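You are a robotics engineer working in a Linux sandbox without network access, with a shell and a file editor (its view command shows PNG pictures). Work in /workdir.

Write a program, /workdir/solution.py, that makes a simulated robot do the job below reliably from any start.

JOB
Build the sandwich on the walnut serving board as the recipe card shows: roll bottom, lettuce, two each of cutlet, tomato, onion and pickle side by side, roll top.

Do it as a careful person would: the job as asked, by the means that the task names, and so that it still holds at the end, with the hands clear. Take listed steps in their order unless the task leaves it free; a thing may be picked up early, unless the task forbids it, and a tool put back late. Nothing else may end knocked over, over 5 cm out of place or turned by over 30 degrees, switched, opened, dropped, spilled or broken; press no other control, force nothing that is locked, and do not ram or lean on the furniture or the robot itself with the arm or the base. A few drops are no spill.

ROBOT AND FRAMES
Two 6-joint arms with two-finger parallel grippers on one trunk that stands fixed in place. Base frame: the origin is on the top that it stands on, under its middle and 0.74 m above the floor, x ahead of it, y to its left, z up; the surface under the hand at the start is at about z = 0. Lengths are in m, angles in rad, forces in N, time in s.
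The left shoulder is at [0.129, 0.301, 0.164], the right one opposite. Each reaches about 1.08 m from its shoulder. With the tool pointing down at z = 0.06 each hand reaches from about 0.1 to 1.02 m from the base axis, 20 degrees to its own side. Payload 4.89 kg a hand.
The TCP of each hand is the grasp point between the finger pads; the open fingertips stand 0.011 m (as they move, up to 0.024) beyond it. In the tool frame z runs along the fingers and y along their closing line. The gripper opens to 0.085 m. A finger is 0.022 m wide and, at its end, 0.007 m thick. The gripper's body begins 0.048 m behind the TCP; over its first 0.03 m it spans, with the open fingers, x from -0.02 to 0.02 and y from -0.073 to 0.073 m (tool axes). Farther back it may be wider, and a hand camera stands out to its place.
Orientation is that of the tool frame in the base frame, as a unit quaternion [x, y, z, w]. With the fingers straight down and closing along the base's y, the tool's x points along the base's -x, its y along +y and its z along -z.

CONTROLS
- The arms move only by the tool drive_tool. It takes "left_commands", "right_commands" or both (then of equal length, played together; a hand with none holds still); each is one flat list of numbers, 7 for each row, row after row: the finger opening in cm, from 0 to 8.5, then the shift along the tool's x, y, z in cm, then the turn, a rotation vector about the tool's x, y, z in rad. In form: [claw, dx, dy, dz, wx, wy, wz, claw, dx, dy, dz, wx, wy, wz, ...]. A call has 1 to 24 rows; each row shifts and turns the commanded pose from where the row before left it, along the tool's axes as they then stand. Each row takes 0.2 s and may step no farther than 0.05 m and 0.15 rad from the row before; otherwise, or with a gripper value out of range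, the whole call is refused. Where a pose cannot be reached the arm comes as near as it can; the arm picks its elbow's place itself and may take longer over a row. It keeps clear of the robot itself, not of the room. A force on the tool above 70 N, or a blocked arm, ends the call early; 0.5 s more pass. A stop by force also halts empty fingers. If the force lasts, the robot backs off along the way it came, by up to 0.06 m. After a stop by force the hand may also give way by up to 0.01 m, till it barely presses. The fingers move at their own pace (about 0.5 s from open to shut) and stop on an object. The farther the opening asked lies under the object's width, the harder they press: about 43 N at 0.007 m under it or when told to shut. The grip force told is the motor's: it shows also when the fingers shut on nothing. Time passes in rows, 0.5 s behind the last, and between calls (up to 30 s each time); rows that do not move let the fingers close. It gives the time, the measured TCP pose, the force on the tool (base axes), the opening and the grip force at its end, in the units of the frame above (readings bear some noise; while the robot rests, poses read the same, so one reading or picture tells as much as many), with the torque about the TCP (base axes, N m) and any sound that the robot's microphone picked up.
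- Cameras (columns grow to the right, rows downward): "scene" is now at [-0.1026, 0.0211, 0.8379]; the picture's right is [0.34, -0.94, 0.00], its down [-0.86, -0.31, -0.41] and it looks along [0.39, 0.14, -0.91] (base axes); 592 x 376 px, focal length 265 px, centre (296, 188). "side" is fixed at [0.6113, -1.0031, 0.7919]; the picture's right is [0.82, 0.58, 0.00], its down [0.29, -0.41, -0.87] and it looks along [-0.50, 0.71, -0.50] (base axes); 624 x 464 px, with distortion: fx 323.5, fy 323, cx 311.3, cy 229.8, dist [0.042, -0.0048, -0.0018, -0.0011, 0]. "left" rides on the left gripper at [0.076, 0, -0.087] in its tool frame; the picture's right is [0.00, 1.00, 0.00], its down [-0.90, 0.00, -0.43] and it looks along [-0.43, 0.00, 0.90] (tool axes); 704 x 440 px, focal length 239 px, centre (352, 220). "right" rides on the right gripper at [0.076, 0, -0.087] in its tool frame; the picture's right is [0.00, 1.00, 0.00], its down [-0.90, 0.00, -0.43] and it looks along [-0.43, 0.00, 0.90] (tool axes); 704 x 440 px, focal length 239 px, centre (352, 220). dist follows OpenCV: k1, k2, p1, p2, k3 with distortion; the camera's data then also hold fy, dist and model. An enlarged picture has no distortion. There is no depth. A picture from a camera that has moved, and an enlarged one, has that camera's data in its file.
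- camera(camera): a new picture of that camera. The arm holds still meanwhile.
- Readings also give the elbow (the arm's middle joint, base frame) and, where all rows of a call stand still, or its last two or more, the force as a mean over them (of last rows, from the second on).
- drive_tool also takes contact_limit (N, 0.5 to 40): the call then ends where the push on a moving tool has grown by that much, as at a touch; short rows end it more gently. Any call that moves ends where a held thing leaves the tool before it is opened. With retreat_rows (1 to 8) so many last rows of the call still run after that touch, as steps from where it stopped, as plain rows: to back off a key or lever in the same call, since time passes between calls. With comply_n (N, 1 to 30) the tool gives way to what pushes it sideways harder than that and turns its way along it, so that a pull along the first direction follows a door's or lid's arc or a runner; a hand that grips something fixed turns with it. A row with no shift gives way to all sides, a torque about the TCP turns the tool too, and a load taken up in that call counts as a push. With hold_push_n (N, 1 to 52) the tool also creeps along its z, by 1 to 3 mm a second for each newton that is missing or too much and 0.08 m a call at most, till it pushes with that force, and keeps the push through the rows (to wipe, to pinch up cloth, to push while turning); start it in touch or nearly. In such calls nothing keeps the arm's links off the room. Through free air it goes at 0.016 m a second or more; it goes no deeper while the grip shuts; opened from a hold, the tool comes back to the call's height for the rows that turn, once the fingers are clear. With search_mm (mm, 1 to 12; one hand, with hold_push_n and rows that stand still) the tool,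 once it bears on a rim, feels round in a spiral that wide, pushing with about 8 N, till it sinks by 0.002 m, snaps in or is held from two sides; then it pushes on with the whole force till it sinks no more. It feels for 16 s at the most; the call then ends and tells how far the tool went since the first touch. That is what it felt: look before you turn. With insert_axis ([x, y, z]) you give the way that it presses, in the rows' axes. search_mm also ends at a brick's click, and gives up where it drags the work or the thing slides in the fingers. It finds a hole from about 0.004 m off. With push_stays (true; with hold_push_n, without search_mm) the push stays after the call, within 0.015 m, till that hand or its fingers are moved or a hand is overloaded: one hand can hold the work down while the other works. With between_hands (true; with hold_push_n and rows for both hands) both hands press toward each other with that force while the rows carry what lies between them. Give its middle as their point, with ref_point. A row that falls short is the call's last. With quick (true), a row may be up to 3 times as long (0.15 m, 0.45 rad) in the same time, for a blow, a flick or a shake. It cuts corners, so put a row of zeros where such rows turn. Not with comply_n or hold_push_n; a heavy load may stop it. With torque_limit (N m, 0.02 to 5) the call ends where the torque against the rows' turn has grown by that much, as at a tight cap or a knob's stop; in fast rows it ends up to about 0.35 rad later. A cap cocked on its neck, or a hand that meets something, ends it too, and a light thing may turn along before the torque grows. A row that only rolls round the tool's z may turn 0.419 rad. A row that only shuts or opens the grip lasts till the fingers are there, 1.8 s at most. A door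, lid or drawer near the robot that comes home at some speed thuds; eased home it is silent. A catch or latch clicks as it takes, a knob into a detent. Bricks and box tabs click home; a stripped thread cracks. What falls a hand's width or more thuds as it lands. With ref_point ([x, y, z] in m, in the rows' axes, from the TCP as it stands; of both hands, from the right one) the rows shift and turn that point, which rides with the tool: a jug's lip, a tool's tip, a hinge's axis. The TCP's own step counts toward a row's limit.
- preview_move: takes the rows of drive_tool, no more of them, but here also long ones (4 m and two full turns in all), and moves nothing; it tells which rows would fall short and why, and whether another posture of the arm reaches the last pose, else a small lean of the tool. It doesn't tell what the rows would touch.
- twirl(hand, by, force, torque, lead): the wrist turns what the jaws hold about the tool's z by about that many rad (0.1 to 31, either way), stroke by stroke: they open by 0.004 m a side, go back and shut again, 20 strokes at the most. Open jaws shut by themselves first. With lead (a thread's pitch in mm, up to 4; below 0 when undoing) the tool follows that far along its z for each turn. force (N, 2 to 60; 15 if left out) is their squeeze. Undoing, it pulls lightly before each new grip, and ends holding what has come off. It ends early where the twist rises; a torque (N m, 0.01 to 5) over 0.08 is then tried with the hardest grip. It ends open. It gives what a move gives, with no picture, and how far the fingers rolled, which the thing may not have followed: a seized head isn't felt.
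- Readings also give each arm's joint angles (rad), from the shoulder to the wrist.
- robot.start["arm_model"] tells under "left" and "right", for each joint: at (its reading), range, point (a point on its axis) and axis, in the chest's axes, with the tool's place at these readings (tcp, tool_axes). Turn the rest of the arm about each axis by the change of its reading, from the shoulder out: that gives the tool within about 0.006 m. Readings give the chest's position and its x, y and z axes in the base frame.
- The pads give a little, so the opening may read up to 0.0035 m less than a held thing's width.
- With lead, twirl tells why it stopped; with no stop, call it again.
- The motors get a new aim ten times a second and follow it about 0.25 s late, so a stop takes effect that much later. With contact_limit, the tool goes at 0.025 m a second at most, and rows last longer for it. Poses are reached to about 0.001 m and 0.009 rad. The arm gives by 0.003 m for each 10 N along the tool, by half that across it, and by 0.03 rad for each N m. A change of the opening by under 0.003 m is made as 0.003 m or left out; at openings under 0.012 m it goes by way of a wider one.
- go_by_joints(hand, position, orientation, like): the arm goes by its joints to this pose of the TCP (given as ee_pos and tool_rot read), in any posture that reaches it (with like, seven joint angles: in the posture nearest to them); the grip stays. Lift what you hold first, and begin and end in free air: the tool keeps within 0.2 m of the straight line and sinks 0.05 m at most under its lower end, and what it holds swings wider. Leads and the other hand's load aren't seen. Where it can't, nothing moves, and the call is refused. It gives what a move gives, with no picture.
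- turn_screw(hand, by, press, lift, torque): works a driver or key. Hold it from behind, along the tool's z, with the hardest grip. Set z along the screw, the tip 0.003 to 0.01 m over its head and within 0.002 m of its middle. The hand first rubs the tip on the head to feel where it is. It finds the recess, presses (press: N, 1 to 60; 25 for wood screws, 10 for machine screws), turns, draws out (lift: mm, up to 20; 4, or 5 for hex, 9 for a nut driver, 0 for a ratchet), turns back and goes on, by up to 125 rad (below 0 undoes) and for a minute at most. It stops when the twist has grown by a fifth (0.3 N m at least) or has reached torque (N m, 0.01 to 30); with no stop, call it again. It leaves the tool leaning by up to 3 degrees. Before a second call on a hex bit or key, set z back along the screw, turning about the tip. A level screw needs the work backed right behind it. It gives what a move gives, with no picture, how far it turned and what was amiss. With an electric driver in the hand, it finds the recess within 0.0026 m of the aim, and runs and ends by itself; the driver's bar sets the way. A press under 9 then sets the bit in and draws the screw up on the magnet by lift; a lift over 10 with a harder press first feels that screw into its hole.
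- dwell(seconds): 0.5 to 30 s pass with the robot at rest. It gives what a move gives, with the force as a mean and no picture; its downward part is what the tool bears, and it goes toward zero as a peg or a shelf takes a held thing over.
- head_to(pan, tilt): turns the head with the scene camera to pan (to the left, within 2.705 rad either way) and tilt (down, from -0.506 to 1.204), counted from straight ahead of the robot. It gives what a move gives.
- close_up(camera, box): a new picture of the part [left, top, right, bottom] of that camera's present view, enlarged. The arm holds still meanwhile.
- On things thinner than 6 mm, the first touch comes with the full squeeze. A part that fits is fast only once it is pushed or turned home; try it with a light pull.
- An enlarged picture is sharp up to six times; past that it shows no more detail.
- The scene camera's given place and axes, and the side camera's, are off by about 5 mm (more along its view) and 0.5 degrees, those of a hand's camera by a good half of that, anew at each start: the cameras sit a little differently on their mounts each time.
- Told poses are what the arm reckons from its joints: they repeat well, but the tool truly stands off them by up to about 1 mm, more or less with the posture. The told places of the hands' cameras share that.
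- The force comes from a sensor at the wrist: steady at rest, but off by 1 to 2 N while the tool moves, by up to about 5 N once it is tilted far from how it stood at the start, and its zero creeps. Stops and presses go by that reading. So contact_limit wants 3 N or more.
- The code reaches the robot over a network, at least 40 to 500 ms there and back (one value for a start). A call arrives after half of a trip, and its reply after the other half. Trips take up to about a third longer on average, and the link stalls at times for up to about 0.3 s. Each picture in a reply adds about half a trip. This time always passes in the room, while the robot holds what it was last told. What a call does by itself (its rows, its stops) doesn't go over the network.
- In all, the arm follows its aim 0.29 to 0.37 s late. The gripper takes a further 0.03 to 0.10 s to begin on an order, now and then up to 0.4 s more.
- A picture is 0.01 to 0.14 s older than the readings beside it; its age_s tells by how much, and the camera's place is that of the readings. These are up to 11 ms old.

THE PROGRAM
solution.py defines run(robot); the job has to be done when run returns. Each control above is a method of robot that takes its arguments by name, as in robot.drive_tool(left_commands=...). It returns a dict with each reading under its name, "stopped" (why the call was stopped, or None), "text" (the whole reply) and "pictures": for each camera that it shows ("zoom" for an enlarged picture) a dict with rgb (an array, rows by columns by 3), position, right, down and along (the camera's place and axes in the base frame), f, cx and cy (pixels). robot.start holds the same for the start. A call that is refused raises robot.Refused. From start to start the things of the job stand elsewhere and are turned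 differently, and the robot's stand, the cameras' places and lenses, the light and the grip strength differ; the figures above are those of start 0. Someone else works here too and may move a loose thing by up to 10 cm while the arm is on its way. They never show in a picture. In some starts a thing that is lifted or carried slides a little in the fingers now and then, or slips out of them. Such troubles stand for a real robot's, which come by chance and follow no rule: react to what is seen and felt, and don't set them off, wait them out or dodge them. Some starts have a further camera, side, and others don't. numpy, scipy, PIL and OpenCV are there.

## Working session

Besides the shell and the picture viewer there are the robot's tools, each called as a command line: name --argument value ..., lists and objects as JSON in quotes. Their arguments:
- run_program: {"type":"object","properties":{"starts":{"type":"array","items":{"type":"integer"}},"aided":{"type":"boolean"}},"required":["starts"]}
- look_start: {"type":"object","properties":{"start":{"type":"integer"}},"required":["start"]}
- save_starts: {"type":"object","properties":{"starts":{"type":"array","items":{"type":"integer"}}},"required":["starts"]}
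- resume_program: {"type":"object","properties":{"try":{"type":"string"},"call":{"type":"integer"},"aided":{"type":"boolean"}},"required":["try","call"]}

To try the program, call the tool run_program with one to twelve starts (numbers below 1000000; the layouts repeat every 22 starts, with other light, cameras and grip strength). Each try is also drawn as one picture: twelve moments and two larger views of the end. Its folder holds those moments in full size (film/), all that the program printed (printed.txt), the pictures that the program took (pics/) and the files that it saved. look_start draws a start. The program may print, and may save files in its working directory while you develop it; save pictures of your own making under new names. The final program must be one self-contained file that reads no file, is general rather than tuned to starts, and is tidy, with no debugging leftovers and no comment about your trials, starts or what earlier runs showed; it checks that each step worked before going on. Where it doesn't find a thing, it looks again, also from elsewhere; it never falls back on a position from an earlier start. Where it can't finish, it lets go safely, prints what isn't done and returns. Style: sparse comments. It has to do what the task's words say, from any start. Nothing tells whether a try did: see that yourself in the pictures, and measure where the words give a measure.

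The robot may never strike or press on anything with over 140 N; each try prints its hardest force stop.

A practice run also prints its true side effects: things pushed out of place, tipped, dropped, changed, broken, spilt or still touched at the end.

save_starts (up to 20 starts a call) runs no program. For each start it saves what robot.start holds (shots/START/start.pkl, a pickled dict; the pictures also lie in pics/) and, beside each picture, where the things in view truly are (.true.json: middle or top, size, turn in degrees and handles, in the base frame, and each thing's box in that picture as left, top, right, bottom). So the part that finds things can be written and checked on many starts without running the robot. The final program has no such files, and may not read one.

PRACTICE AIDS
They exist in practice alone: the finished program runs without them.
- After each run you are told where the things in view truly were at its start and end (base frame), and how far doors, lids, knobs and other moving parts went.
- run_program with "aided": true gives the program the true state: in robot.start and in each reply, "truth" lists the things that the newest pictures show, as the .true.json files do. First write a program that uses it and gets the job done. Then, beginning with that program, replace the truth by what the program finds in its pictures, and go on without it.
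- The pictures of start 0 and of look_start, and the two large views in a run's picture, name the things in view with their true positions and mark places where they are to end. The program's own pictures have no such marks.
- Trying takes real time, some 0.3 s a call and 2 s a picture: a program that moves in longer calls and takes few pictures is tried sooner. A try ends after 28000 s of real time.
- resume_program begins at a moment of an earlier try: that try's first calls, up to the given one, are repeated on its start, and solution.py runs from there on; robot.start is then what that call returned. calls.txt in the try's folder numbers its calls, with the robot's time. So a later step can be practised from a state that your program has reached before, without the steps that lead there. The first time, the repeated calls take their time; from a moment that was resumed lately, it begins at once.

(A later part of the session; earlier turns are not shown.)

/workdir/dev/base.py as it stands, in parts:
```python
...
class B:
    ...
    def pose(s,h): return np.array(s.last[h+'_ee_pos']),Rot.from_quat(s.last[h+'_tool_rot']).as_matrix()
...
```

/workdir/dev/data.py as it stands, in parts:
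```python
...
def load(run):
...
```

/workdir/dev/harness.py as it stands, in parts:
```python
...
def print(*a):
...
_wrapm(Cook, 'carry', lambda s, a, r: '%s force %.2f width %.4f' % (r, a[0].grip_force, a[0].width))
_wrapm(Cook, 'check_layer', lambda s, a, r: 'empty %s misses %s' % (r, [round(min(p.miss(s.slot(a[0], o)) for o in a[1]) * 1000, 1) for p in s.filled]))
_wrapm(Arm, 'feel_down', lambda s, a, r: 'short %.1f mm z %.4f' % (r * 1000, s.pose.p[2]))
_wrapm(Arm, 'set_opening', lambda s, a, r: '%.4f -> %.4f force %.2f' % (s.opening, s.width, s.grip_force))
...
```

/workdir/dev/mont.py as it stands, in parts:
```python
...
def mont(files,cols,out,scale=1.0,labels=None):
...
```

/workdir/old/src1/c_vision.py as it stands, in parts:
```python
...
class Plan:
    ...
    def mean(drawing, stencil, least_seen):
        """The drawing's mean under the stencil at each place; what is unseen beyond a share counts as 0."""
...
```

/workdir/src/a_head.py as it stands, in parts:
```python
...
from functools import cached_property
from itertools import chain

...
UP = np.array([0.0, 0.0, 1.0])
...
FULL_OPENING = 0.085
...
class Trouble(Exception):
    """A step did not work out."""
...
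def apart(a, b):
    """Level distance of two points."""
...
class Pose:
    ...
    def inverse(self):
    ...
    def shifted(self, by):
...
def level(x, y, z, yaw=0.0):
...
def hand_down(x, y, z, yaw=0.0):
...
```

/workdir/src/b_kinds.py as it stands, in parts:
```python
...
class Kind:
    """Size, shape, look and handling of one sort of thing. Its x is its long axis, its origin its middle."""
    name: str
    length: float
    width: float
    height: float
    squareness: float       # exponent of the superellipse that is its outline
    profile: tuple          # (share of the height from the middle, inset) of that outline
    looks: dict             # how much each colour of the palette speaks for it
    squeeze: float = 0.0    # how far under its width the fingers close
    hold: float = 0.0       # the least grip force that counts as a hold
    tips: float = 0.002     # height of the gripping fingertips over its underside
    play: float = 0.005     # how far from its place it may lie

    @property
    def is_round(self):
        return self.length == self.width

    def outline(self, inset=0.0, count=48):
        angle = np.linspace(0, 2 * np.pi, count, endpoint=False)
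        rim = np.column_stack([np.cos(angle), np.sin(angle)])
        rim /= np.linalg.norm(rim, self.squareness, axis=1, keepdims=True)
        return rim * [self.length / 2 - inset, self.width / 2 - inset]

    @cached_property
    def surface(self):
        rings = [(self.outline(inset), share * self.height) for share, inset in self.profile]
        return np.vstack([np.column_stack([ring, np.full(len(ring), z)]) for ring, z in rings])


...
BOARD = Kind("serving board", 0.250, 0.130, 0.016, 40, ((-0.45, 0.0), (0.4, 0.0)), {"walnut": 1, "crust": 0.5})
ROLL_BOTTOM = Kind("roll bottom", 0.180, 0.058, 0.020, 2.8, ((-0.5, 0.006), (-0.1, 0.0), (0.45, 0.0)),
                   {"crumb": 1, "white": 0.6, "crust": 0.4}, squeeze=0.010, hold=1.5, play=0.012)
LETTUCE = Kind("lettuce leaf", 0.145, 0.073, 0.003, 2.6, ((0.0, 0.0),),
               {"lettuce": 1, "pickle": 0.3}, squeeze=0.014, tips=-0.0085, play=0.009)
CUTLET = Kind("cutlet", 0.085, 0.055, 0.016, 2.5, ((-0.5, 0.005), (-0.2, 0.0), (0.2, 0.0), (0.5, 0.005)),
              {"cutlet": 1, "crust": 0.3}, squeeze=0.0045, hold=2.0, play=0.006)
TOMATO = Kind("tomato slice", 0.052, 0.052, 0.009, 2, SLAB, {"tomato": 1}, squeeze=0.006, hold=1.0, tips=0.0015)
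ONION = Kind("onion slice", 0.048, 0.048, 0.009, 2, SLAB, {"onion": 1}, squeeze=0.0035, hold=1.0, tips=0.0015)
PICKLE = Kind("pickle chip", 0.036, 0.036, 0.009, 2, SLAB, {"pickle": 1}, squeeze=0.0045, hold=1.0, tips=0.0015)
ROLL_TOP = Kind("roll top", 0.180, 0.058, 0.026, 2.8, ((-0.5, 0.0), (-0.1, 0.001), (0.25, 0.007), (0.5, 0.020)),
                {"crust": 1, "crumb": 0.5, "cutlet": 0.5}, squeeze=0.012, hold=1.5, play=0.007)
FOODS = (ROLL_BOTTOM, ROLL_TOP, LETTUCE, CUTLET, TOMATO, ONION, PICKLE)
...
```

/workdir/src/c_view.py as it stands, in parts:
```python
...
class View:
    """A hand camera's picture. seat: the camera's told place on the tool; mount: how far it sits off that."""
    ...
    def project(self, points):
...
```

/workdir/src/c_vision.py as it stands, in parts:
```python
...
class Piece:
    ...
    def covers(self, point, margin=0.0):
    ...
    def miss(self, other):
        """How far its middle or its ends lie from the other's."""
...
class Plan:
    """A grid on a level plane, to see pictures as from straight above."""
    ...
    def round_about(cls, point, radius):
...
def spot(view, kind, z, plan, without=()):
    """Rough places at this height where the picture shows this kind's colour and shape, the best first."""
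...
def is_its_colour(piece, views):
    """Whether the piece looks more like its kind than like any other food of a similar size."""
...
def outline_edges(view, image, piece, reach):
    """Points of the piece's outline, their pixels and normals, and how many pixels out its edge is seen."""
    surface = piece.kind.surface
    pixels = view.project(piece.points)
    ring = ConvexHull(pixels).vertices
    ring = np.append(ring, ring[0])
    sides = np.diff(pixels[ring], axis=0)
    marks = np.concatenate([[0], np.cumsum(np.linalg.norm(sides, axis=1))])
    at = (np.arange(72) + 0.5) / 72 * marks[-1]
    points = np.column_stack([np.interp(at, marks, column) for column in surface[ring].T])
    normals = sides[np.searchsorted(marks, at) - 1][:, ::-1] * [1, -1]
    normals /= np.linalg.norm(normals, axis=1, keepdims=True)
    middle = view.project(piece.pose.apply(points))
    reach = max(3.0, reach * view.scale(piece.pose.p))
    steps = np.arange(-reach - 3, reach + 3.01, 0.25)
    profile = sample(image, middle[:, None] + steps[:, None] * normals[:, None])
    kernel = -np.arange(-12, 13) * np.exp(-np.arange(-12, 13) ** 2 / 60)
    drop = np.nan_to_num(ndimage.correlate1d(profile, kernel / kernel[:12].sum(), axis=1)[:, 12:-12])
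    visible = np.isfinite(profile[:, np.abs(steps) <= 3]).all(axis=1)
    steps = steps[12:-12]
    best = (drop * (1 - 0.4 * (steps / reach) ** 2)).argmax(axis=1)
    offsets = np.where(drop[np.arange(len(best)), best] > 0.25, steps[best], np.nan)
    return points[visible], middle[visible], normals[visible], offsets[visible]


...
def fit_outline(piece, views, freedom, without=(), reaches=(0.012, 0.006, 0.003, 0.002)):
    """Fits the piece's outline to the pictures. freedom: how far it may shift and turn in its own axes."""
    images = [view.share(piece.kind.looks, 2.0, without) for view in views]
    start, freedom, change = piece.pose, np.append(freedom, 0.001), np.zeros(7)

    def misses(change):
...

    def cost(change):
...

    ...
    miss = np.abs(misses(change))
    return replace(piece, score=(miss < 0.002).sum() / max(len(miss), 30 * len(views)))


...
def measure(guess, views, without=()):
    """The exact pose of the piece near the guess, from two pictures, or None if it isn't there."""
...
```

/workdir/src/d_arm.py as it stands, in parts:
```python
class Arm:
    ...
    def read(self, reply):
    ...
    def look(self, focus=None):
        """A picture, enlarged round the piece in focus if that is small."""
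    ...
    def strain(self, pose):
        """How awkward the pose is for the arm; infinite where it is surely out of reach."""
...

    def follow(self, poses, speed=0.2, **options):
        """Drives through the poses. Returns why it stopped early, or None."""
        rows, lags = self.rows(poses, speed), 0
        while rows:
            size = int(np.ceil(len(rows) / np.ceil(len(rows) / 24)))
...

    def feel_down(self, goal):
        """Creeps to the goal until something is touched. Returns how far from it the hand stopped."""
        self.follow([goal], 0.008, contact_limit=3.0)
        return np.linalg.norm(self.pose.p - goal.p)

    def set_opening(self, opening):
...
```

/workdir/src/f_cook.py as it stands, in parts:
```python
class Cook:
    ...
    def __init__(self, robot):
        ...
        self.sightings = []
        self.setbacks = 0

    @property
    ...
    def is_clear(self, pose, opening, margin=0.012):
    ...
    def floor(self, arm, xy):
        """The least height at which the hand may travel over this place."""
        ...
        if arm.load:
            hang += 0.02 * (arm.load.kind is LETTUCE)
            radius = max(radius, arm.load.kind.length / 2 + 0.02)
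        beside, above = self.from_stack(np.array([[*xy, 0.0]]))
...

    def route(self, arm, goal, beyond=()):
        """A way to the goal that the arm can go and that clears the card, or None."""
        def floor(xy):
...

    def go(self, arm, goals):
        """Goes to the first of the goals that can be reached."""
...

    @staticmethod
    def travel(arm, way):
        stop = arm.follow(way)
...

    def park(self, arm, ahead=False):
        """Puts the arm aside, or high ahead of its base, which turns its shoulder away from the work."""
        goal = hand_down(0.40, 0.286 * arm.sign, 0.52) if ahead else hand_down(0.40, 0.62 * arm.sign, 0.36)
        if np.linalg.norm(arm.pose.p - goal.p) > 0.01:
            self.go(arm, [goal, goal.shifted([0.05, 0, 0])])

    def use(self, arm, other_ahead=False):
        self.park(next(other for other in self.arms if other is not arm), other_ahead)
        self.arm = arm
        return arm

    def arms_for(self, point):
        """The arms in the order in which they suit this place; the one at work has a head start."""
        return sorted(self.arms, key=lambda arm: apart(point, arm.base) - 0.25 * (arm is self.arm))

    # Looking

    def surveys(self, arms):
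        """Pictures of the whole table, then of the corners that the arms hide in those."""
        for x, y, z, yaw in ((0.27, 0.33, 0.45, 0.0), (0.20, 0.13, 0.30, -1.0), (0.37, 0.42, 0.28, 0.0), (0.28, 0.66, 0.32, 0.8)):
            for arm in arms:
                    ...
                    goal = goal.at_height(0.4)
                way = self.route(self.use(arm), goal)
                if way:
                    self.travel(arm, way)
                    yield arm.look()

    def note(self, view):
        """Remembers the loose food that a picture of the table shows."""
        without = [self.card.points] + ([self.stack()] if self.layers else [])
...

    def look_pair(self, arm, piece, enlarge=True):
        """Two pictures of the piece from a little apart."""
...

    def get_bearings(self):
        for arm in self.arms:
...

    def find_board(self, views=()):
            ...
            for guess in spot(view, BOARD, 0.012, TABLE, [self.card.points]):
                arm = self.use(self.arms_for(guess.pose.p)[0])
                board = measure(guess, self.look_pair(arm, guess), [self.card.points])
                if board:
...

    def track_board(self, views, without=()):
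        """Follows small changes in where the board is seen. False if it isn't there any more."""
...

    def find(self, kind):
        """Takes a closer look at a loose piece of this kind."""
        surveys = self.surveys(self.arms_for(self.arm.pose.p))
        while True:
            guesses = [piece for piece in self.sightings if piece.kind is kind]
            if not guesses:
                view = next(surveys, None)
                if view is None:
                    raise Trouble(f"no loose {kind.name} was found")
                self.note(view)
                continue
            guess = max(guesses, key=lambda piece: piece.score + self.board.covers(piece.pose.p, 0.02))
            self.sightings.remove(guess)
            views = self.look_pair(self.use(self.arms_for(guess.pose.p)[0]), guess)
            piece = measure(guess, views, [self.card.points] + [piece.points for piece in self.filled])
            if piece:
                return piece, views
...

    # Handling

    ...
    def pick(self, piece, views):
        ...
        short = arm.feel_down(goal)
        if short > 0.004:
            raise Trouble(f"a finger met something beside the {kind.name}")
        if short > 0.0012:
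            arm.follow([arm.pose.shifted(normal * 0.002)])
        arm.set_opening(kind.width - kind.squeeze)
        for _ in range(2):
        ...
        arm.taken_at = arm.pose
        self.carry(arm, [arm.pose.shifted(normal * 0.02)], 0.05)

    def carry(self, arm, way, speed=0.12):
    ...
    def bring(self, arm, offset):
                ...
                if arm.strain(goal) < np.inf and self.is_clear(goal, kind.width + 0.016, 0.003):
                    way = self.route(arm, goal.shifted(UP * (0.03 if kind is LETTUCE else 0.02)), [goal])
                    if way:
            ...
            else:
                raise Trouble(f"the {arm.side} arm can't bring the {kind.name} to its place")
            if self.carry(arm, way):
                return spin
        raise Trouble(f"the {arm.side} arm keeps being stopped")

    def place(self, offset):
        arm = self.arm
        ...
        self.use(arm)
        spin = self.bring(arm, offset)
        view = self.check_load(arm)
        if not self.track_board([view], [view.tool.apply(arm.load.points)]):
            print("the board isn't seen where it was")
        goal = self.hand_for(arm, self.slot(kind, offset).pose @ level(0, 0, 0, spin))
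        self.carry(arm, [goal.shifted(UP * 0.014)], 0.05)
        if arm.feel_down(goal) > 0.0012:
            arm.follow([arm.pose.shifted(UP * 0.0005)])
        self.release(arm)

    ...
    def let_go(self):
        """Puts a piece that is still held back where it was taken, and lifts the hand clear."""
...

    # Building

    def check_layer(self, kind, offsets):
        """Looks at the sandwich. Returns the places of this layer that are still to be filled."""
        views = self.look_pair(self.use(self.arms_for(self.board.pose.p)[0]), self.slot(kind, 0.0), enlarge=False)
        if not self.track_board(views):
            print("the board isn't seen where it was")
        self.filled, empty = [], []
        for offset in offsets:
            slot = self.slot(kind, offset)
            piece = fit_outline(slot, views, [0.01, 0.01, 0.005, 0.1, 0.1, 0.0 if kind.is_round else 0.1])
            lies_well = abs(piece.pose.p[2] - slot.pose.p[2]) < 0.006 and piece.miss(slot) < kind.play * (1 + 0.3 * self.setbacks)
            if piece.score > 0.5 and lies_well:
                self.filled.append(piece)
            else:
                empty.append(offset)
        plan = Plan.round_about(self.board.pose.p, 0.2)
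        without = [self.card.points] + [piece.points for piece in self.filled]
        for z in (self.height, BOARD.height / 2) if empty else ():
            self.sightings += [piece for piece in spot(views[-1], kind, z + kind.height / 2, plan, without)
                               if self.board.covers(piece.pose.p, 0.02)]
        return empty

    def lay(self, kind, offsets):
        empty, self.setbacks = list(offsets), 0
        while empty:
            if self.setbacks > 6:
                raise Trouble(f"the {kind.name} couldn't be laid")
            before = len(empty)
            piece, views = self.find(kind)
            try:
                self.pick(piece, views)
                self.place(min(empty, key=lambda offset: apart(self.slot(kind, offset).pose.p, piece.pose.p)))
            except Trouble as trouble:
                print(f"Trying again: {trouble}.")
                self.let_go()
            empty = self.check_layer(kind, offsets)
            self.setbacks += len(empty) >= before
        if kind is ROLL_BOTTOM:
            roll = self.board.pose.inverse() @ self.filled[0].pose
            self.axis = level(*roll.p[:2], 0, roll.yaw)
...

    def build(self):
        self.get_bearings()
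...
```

```bash
cd /workdir; python3 - <<'E'
import pickle
L=pickle.load(open('runs/009_start0/log.pkl','rb'))
V={v['n']:v for v in L['views']}
for n in (11,12,13,113,114):
    print(n,[t for t in V[n]['truth'] if 'roll' in t['name']][:2])
print([ (v['n'],(v['mount']*1000).round(1)) for v in L['views']][:30:2])
E
ls runs/009_start0/pics | grep png | tr '\n' ' '; du -sh runs/009_start0; df -h /workdir | tail -1
```

```text
11 [{'name': 'roll bottom', 'centre': [0.234, 0.619, 0.01], 'size': [0.18, 0.058, 0.02], 'yaw': 155.0, 'tilt': 0, 'foot_top_z': [0.0, 0.02]}, {'name': 'roll top', 'centre': [0.315, 0.486, 0.013], 'size': [0.18, 0.058, 0.026], 'yaw': 5.0, 'tilt': 0, 'foot_top_z': [0.0, 0.026]}]
12 [{'name': 'roll bottom', 'centre': [0.339, 0.138, 0.039], 'corners': [[0.323, 0.048, 0.036], [0.357, 0.049, 0.036], [0.357, 0.227, 0.04], [0.322, 0.227, 0.04]], 'top_z': 0.055}, {'name': 'roll top', 'centre': [0.315, 0.486, 0.013], 'size': [0.18, 0.058, 0.026], 'yaw': 5.0, 'tilt': 0, 'foot_top_z': [0.0, 0.026]}]
13 [{'name': 'roll bottom', 'centre': [0.338, 0.142, 0.026], 'corners': [[0.324, 0.052, 0.031], [0.358, 0.054, 0.031], [0.352, 0.232, 0.031], [0.318, 0.231, 0.031]], 'top_z': 0.036}, {'name': 'roll top', 'centre': [0.315, 0.486, 0.013], 'size': [0.18, 0.058, 0.026], 'yaw': 5.0, 'tilt': 0, 'foot_top_z': [0.0, 0.026]}]
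113 [{'name': 'roll bottom', 'centre': [0.338, 0.142, 0.026], 'size': [0.18, 0.058, 0.02], 'yaw': 92.0, 'tilt': 0, 'foot_top_z': [0.016, 0.036]}, {'name': 'roll top', 'centre': [0.34, 0.147, 0.11], 'corners': [[0.325, 0.058, 0.098], [0.359, 0.06, 0.095], [0.353, 0.236, 0.1], [0.319, 0.235, 0.102]], 'top_z': 0.128}]
114 [{'name': 'roll bottom', 'centre': [0.338, 0.142, 0.026], 'size': [0.18, 0.058, 0.02], 'yaw': 92.0, 'tilt': 0, 'foot_top_z': [0.016, 0.036]}, {'name': 'roll top', 'centre': [0.337, 0.143, 0.091], 'corners': [[0.323, 0.054, 0.083], [0.357, 0.055, 0.083], [0.351, 0.233, 0.083], [0.317, 0.232, 0.083]], 'top_z': 0.105}]
[(1, array([0., 0., 0.])), (2, array([0., 0., 0.])), (3, array([0., 0., 0.])), (4, array([ 6.3, -1. , -0. ])), (5, array([ 6.4, -1. ,  0. ])), (7, array([0., 0., 0.])), (8, array([ 6.4, -1. , -0. ])), (9, array([ 6.4, -1. ,  0. ])), (11, array([ 6.4, -1. ,  0. ])), (13, array([0., 0., 0.])), (14, array([0., 0., 0.])), (15, array([0., 0., 0.])), (16, array([ 6.4, -1. ,  0. ])), (17, array([ 6.4, -1. ,  0. ])), (19, array([ 6.4, -1. ,  0. ]))]
000_left.png 000_right.png 000_scene.png 000_side.png 008_right.png 015_left.png 019_left.png 020_zoom.png 023_left.png 024_zoom.png 028_left.png 029_zoom.png 031_left.png 032_zoom.png 036_left.png 049_left.png 058_left.png 060_left.png 064_left.png 065_zoom.png 067_left.png 068_zoom.png 072_left.png 082_left.png 090_left.png 093_left.png 096_left.png 097_zoom.png 099_left.png 100_zoom.png 104_left.png 111_left.png 117_left.png 119_left.png 123_left.png 124_zoom.png 126_left.png 127_zoom.png 131_left.png 139_left.png 147_left.png 149_left.png 153_left.png 156_left.png 157_zoom.png 159_left.png 160_zoom.png 164_left.png 172_left.png 179_left.png 182_left.png 185_left.png 186_zoom.png 188_left.png 189_zoom.png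 193_left.png 202_left.png 209_left.png 211_left.png 215_left.png 216_zoom.png 218_left.png 219_zoom.png 222_left.png 230_left.png 238_left.png 240_left.png 243_left.png 244_zoom.png 246_left.png 247_zoom.png 250_left.png 256_left.png 258_left.png 261_left.png 262_zoom.png 264_left.png 265_zoom.png 268_left.png 276_left.png 283_left.png 286_left.png 289_left.png 290_zoom.png 292_left.png 293_zoom.png 296_left.png 300_left.png 301_zoom.png 303_left.png 304_zoom.png 307_left.png 314_left.png 322_left.png 324_left.png 330_right.png 331_zoom.png 333_right.png 334_zoom.png 337_right.png 344_right.png 352_right.png 354_right.png 357_right.png 358_zoom.png 360_right.png 361_zoom.png 364_right.png 373_right.png 380_right.png 382_right.png 388_left.png 389_zoom.png 391_left.png 392_zoom.png 395_left.png 402_left.png 410_left.png 412_left.png 47M	runs/009_start0
/dev/vda        252G  1.7G   80G   3% /
```

```bash
cd /workdir; cat > dev/lib.py <<'E'
import sys,glob,os,pickle,json,time
sys.path.insert(0,'/workdir/dev')
from mont import mont
PARTS=sorted(glob.glob('/workdir/src/[a-z]_*.py'))
for _p in PARTS: exec(compile(open(_p).read(),_p,'exec'),globals())
KN={'roll bottom':ROLL_BOTTOM,'roll top':ROLL_TOP,'lettuce leaf':LETTUCE,'fried cutlet':CUTLET,'tomato slice':TOMATO,'red onion slice':ONION,'pickle chip':PICKLE,'walnut serving board':BOARD}
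KK={k.name:k for k in KN.values()}; TN={k.name:n for n,k in KN.items()}
def tpose(t):
    if 'yaw' not in t:
        c=np.array(t.get('own_corners') or t['corners'])[:,:2]; c=c-c.mean(0); d=np.linalg.svd(c)[2][0]; return level(*t['centre'],np.arctan2(d[1],d[0]))
    return level(*t['centre'],np.radians(t['yaw']+(90 if t['name']=='fried cutlet' else 0)))
class Run:
    def __init__(s,run):
        s.run=run=glob.glob(run)[0]; L=pickle.load(open(run+'/log.pkl','rb')); s.V={v['n']:v for v in L['views']}; s.events=L['events']
        s.files=[f for f in sorted(glob.glob(run+'/pics/*.png'),key=lambda f:int(os.path.basename(f).split('_')[0])) if not os.path.basename(f).startswith('000')]
    def pic(s,n):
        f=s.files[n-1]; c=json.load(open(f[:-4]+'.json')); p={k:(np.array(v) if isinstance(v,list) else v) for k,v in c.items()}
        p['rgb']=cv2.imread(f)[:,:,::-1].copy(); return p
    def view(s,n,dm=0):
        v=s.V[n]; w=View(s.pic(n),Pose(*v['seat']),v['mount']+dm,v['opening'],v['gain']); w.truth=v['truth']; w.n=n; return w
def unpk(p): return None if p is None else Piece(KK[p[0]],Pose(p[1],p[2]),p[3])
def truth_of(piece,truth):
    ts=[t for t in truth if t['name']==TN[piece.kind.name]]
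    return min(ts,key=lambda t:np.linalg.norm(np.array(t['centre'])-piece.pose.p)) if ts else None
def bgr(view): return np.clip(view.rgb[:,:,::-1]*1.15,0,255).astype(np.uint8).copy()
def draw(im,view,piece,col=(0,255,255)):
    uv=view.project(piece.points); cv2.polylines(im,[(uv[ConvexHull(uv).vertices]*16).astype(np.int32)],True,col,1,cv2.LINE_AA,4)
def show(run,ns,cols=2,scale=1.0,out='/workdir/dev/m1.png',plain=False):
    R=Run(run) if isinstance(run,str) else run; ims=[]
    for n in ns:
        v=R.view(n); im=bgr(v)
        if not plain:
            for e in R.events:
                if n in e['views'] and e['r']: draw(im,v,unpk(e['r']),(0,255,255) if e['r'][3]>.5 else (0,0,255))
        ims.append(im)
    mont(ims,cols,out,scale,list(ns))
if __name__=='__main__': show('/workdir/runs/'+sys.argv[1],[int(a) for a in sys.argv[2:]],2 if len(sys.argv)<9 else 3,1.0 if len(sys.argv)<9 else .75)
E
python3 dev/lib.py 009_start0 12 20 28 93 95 97 105 113 114
```

```text
(no output)
```

View /workdir/dev/m1.png

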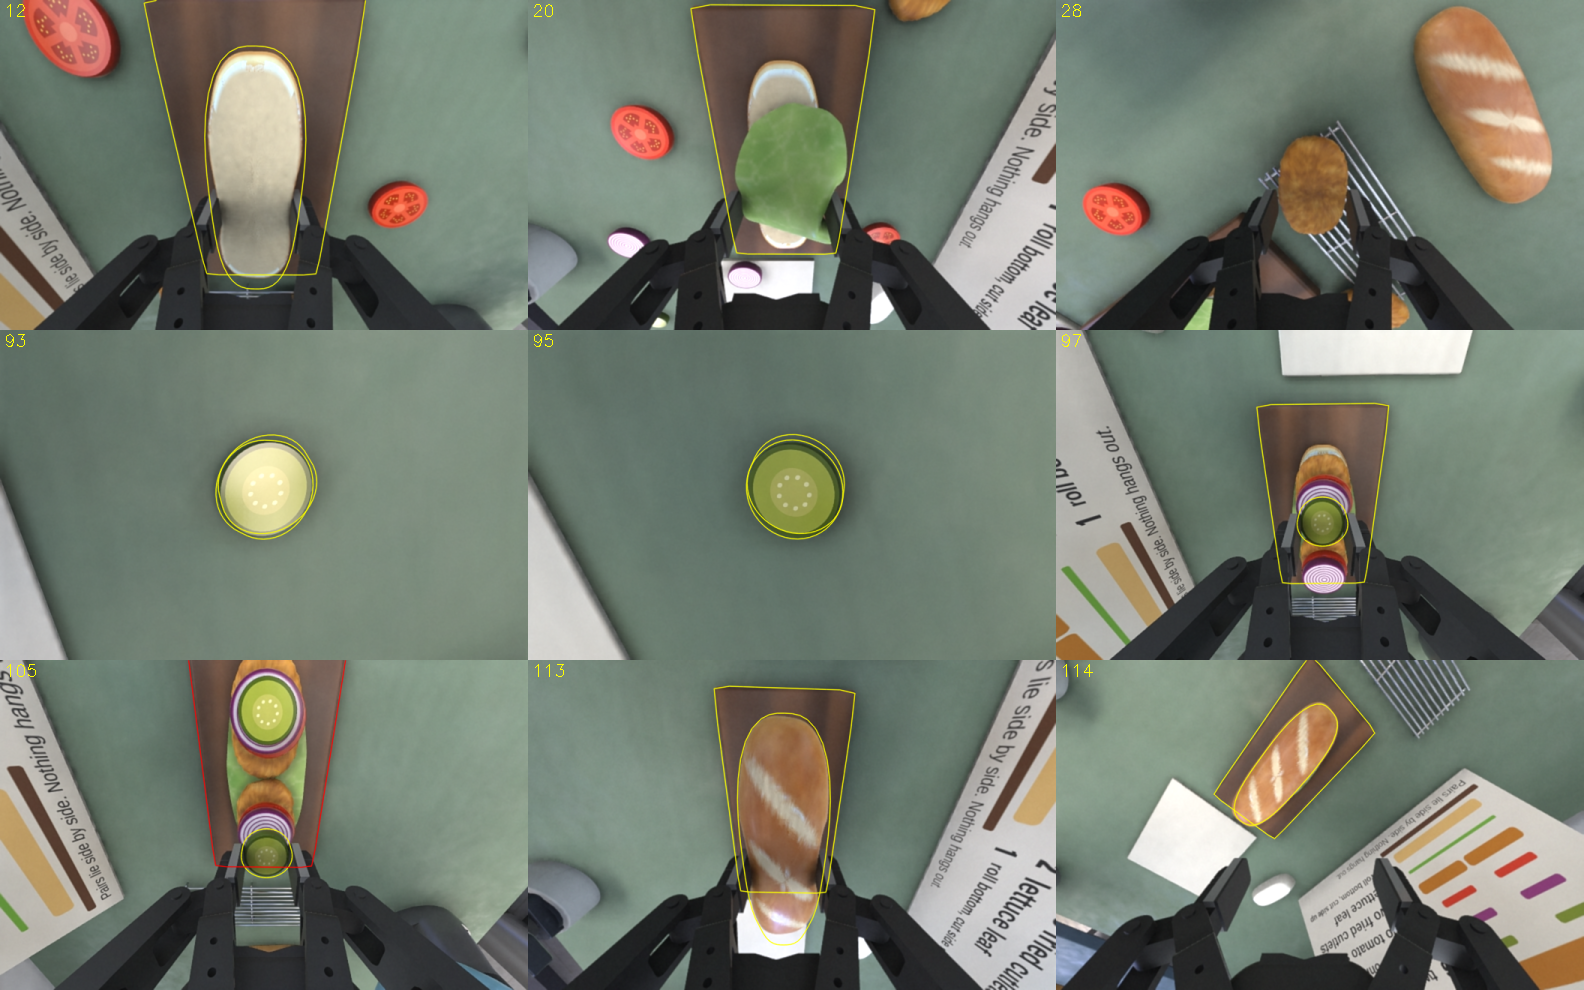

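```bash
cd /workdir; python3 - <<'E'
import re
def sub(f,a,b):
    s=open(f).read(); assert a in s,(f,a); open(f,'w').write(s.replace(a,b))
k='src/b_kinds.py'
sub(k,'''    play: float = 0.005     # how far from its place it may lie
''','''    play: float = 0.005     # how far from its place it may lie
    sag: float = 0.0        # how far its ends hang down when it is held by its middle
''')
sub(k,'hold=1.5, play=0.012)','hold=1.5, play=0.012, sag=0.015)')
sub(k,'0.145, 0.073, 0.003,','0.145, 0.073, 0.0015,')
sub(k,'tips=-0.0085, play=0.009)','tips=-0.009, play=0.009, sag=0.015)')
sub(k,'squeeze=0.0045, hold=2.0, play=0.006','squeeze=0.003, hold=1.5, play=0.006')
sub(k,'hold=1.5, play=0.007)','hold=1.5, play=0.007, sag=0.010)')
v='src/c_vision.py'
sub(v,'''    marks = np.concatenate([[0], np.cumsum(np.linalg.norm(sides, axis=1))])
    at = (np.arange(72) + 0.5) / 72 * marks[-1]
''','''    marks = np.concatenate([[0], np.cumsum(np.linalg.norm(np.diff(surface[ring], axis=0), axis=1))])
    at = (np.arange(96) + 0.5) / 96 * marks[-1]
''')
sub(v,'max(len(miss), 30 * len(views))','max(len(miss), 20 * len(views))')
a='src/d_arm.py'
sub(a,'''    def follow(self, poses, speed=0.2, **options):
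        """Drives through the poses. Returns why it stopped early, or None."""
        rows, lags = self.rows(poses, speed), 0
''','''    def follow(self, poses, speed=0.2, **options):
        """Drives through the poses. Returns why it stopped early, or None."""
        rows, lags = self.rows(poses, speed) + [poses[-1]], 0
''')
sub(a,'''        """Creeps to the goal until something is touched. Returns how far from it the hand stopped."""
        self.follow([goal], 0.008, contact_limit=3.0)
        return np.linalg.norm(self.pose.p - goal.p)
''','''        """Creeps to the goal. Returns how far from it something was touched, or None."""
        if self.follow([goal], 0.008, contact_limit=3.0):
            return np.linalg.norm(self.pose.p - goal.p)
        return None
''')
c='src/f_cook.py'
sub(c,'''            hang += 0.02 * (arm.load.kind is LETTUCE)
''','''            hang += arm.load.kind.sag
''')
s=open(c).read()
i,j=s.index('    def park(self'),s.index('    def arms_for(')
s=s[:i]+'''    def park(self, arm, ahead=False):
        """Puts the arm aside, or high ahead of its base, which turns its shoulder away from the work."""
        goal = hand_down(0.40, 0.286 * arm.sign, 0.52) if ahead else hand_down(0.40, 0.62 * arm.sign, 0.36)
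        if np.linalg.norm(arm.pose.p - goal.p) < 0.01:
            return
        other = self.other(arm)
        if arm is not self.arm and apart(other.pose.p, arm.base) < 0.45:
            xy = [0.33, 0.05 * other.sign]
            self.go(other, Pose(np.array([*xy, self.floor(other, xy)]), other.pose.R))
        self.go(arm, goal)

    def other(self, arm):
        return self.arms[arm is self.arms[0]]

    def use(self, arm, other_ahead=False):
        self.park(self.other(arm), other_ahead)
        self.arm = arm
        return arm

'''+s[j:]
i,j=s.index('    def go(self'),s.index('    @staticmethod\n    def travel')
s=s[:i]+'''    def go(self, arm, goal):
        way = self.route(arm, goal)
        if way is None:
            raise Trouble(f"the {arm.side} arm has no way to where it is needed")
        self.travel(arm, way)

'''+s[j:]
i,j=s.index('    def look_pair('),s.index('    def get_bearings')
s=s[:i]+'''    def look_pair(self, piece, enlarge=True):
        """Two pictures of the piece from a little apart; from another side after each doubt."""
        height = 0.19 if piece.kind is BOARD else 0.13
        for arm in self.arms_for(piece.pose.p):
            out = piece.pose.p[:2] - self.use(arm).base
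            swings = np.roll([0.0, 0.6, -0.6, 1.2, -1.2], -self.doubts)
            for swing, ahead in product(swings, (max(0.04, 0.28 - np.linalg.norm(out)), 0.0)):
                above = level(*piece.pose.p, np.arctan2(out[1], out[0]) + swing)
                first, second = sorted((above @ hand_down(ahead, side, height) for side in (-0.045, 0.045)),
                                       key=lambda pose: apart(pose.p, arm.pose.p))
                if all(arm.strain(pose) < np.inf and self.is_clear(pose, FULL_OPENING) for pose in (first, second)):
                    way = self.route(arm, first, [second])
                    if way:
                        views = []
                        for leg in (way, [second]):
                            self.travel(arm, leg)
                            views.append(arm.look(piece if enlarge else None))
                        return views
        raise Trouble(f"neither arm can get a look at the {piece.kind.name}")

'''+s[j:]
i,j=s.index('    def find(self'),s.index('    # Handling')
s=s[:i]+'''    def find(self, kind):
        """A loose piece of this kind, measured from close by, and the pictures of it. Strays on the board come first."""
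        for view in chain([None], self.surveys(self.arms_for(self.arm.pose.p))):
            if view:
                self.note(view)
            for guess in sorted((piece for piece in self.sightings if piece.kind is kind), reverse=True,
                                key=lambda piece: piece.score + self.board.covers(piece.pose.p, 0.02)):
                self.sightings.remove(guess)
                views = self.look_pair(guess)
                piece = measure(guess, views, [self.card.points] + [piece.points for piece in self.filled])
                if piece:
                    return piece, views
                self.doubts += 1
        raise Trouble(f"no loose {kind.name} was found")

'''+s[j:]
i,j=s.index('    # Building'),s.index('    def build(self)')
s=s[:i]+'''    # Building

    def lies_well(self, piece, offset):
        slot = self.slot(piece.kind, offset)
        play = piece.kind.play * min(2.0, 1 + 0.25 * self.setbacks)
        return piece.score > 0.5 and piece.miss(slot) < play and abs(piece.pose.p[2] - slot.pose.p[2]) < 0.006

    def check_layer(self, kind, offsets):
        """Looks at the sandwich. Returns the places of this layer that are still to be filled."""
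        views = self.look_pair(self.slot(kind, 0.0), enlarge=False)
        if not self.track_board(views):
            self.find_board()
            views = self.look_pair(self.slot(kind, 0.0), enlarge=False)
        self.filled, empty = [], []
        for offset in offsets:
            piece = fit_outline(self.slot(kind, offset), views, [0.01, 0.01, 0.005, 0.1, 0.1, 0.0 if kind.is_round else 0.1])
            if self.lies_well(piece, offset) and is_its_colour(piece, views):
                self.filled.append(piece)
            else:
                empty.append(offset)
        plan = Plan.round_about(self.board.pose.p, 0.2)
        without = [self.card.points] + [piece.points for piece in self.filled]
        for z in (self.height, BOARD.height) if empty else ():
            self.sightings += [piece for piece in spot(views[-1], kind, z + kind.height / 2, plan, without)
                               if self.board.covers(piece.pose.p, 0.02)]
        return empty

    def lay(self, kind, offsets):
        empty, self.setbacks, self.doubts = list(offsets), 0, 0
        while empty:
            if self.setbacks > 7:
                raise Trouble(f"the {kind.name} couldn't be laid")
            piece, views = self.find(kind)
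            offset = min(empty, key=lambda offset: apart(self.slot(kind, offset).pose.p, piece.pose.p))
            if self.lies_well(piece, offset):
                self.filled.append(piece)
                empty.remove(offset)
                continue
            try:
                self.pick(piece, views)
                self.place(offset)
            except Trouble as trouble:
                print(f"Trying again: {trouble}.")
                self.let_go()
            before, empty = empty, self.check_layer(kind, offsets)
            if len(empty) >= len(before):
                self.setbacks += 1
                self.doubts += 1
        if kind is ROLL_BOTTOM:
            roll = self.board.pose.inverse() @ self.filled[0].pose
            self.axis = level(*roll.p[:2], 0, roll.yaw)
        self.layers.append(kind)
        self.filled = []

'''+s[j:]
open(c,'w').write(s)
sub(c,'''                arm = self.use(self.arms_for(guess.pose.p)[0])
                board = measure(guess, self.look_pair(arm, guess), [self.card.points])''','''                board = measure(guess, self.look_pair(guess), [self.card.points])''')
sub(c,'        self.setbacks = 0\n','        self.setbacks = self.doubts = 0\n')
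sub(c,'''        if short > 0.004:
            raise Trouble(f"a finger met something beside the {kind.name}")
        if short > 0.0012:
            arm.follow([arm.pose.shifted(normal * 0.002)])
''','''        if short is not None:
            if short > 0.004:
                raise Trouble(f"a finger met something beside the {kind.name}")
            self.travel(arm, [arm.pose.shifted(normal * 0.002)])
''')
sub(c,"self.carry(arm, [arm.pose.shifted(normal * 0.02)], 0.05)","self.carry(arm, [arm.pose.shifted(normal * (0.02 + kind.sag))], 0.05)")
sub(c,"goal.shifted(UP * (0.03 if kind is LETTUCE else 0.02))","goal.shifted(UP * (0.018 + kind.sag))")
sub(c,'''            else:
                raise Trouble(f"the {arm.side} arm can't bring the {kind.name} to its place")
            if self.carry(arm, way):
                return spin
        raise Trouble(f"the {arm.side} arm keeps being stopped")
''','''            else:
                self.use(arm)
                continue
            if self.carry(arm, way):
                return spin
        raise Trouble(f"the {arm.side} arm can't bring the {kind.name} to its place")
''')
sub(c,'''        self.use(arm)
        spin = self.bring''','''        spin = self.bring''')
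sub(c,'''            print("the board isn't seen where it was")
        goal''','''            raise Trouble("the board is no longer where it was")
        goal''')
sub(c,'''        self.carry(arm, [goal.shifted(UP * 0.014)], 0.05)
        if arm.feel_down(goal) > 0.0012:
            arm.follow([arm.pose.shifted(UP * 0.0005)])
''','''        self.carry(arm, [goal.shifted(UP * (0.014 + kind.sag))], 0.05)
        arm.feel_down(goal)
''')
sub('src/a_head.py','import chain','import chain, product')
h='dev/harness.py'
sub(h,"lambda s, a, r: 'short %.1f mm z %.4f' % (r * 1000, s.pose.p[2])","lambda s, a, r: 'touch %s off %s' % (r and round(r * 1000, 1), ((s.pose.p - a[0].p) * 1000).round(1))")
sub(h,"[round(min(p.miss(s.slot(a[0], o)) for o in a[1]) * 1000, 1) for p in s.filled]","[float(round(min(p.miss(s.slot(a[0], o)) for o in a[1]) * 1000, 1)) for p in s.filled]")
E
dev/mk.sh dev/harness.py; rm -f log.txt
```

```text
1197 solution.py
```

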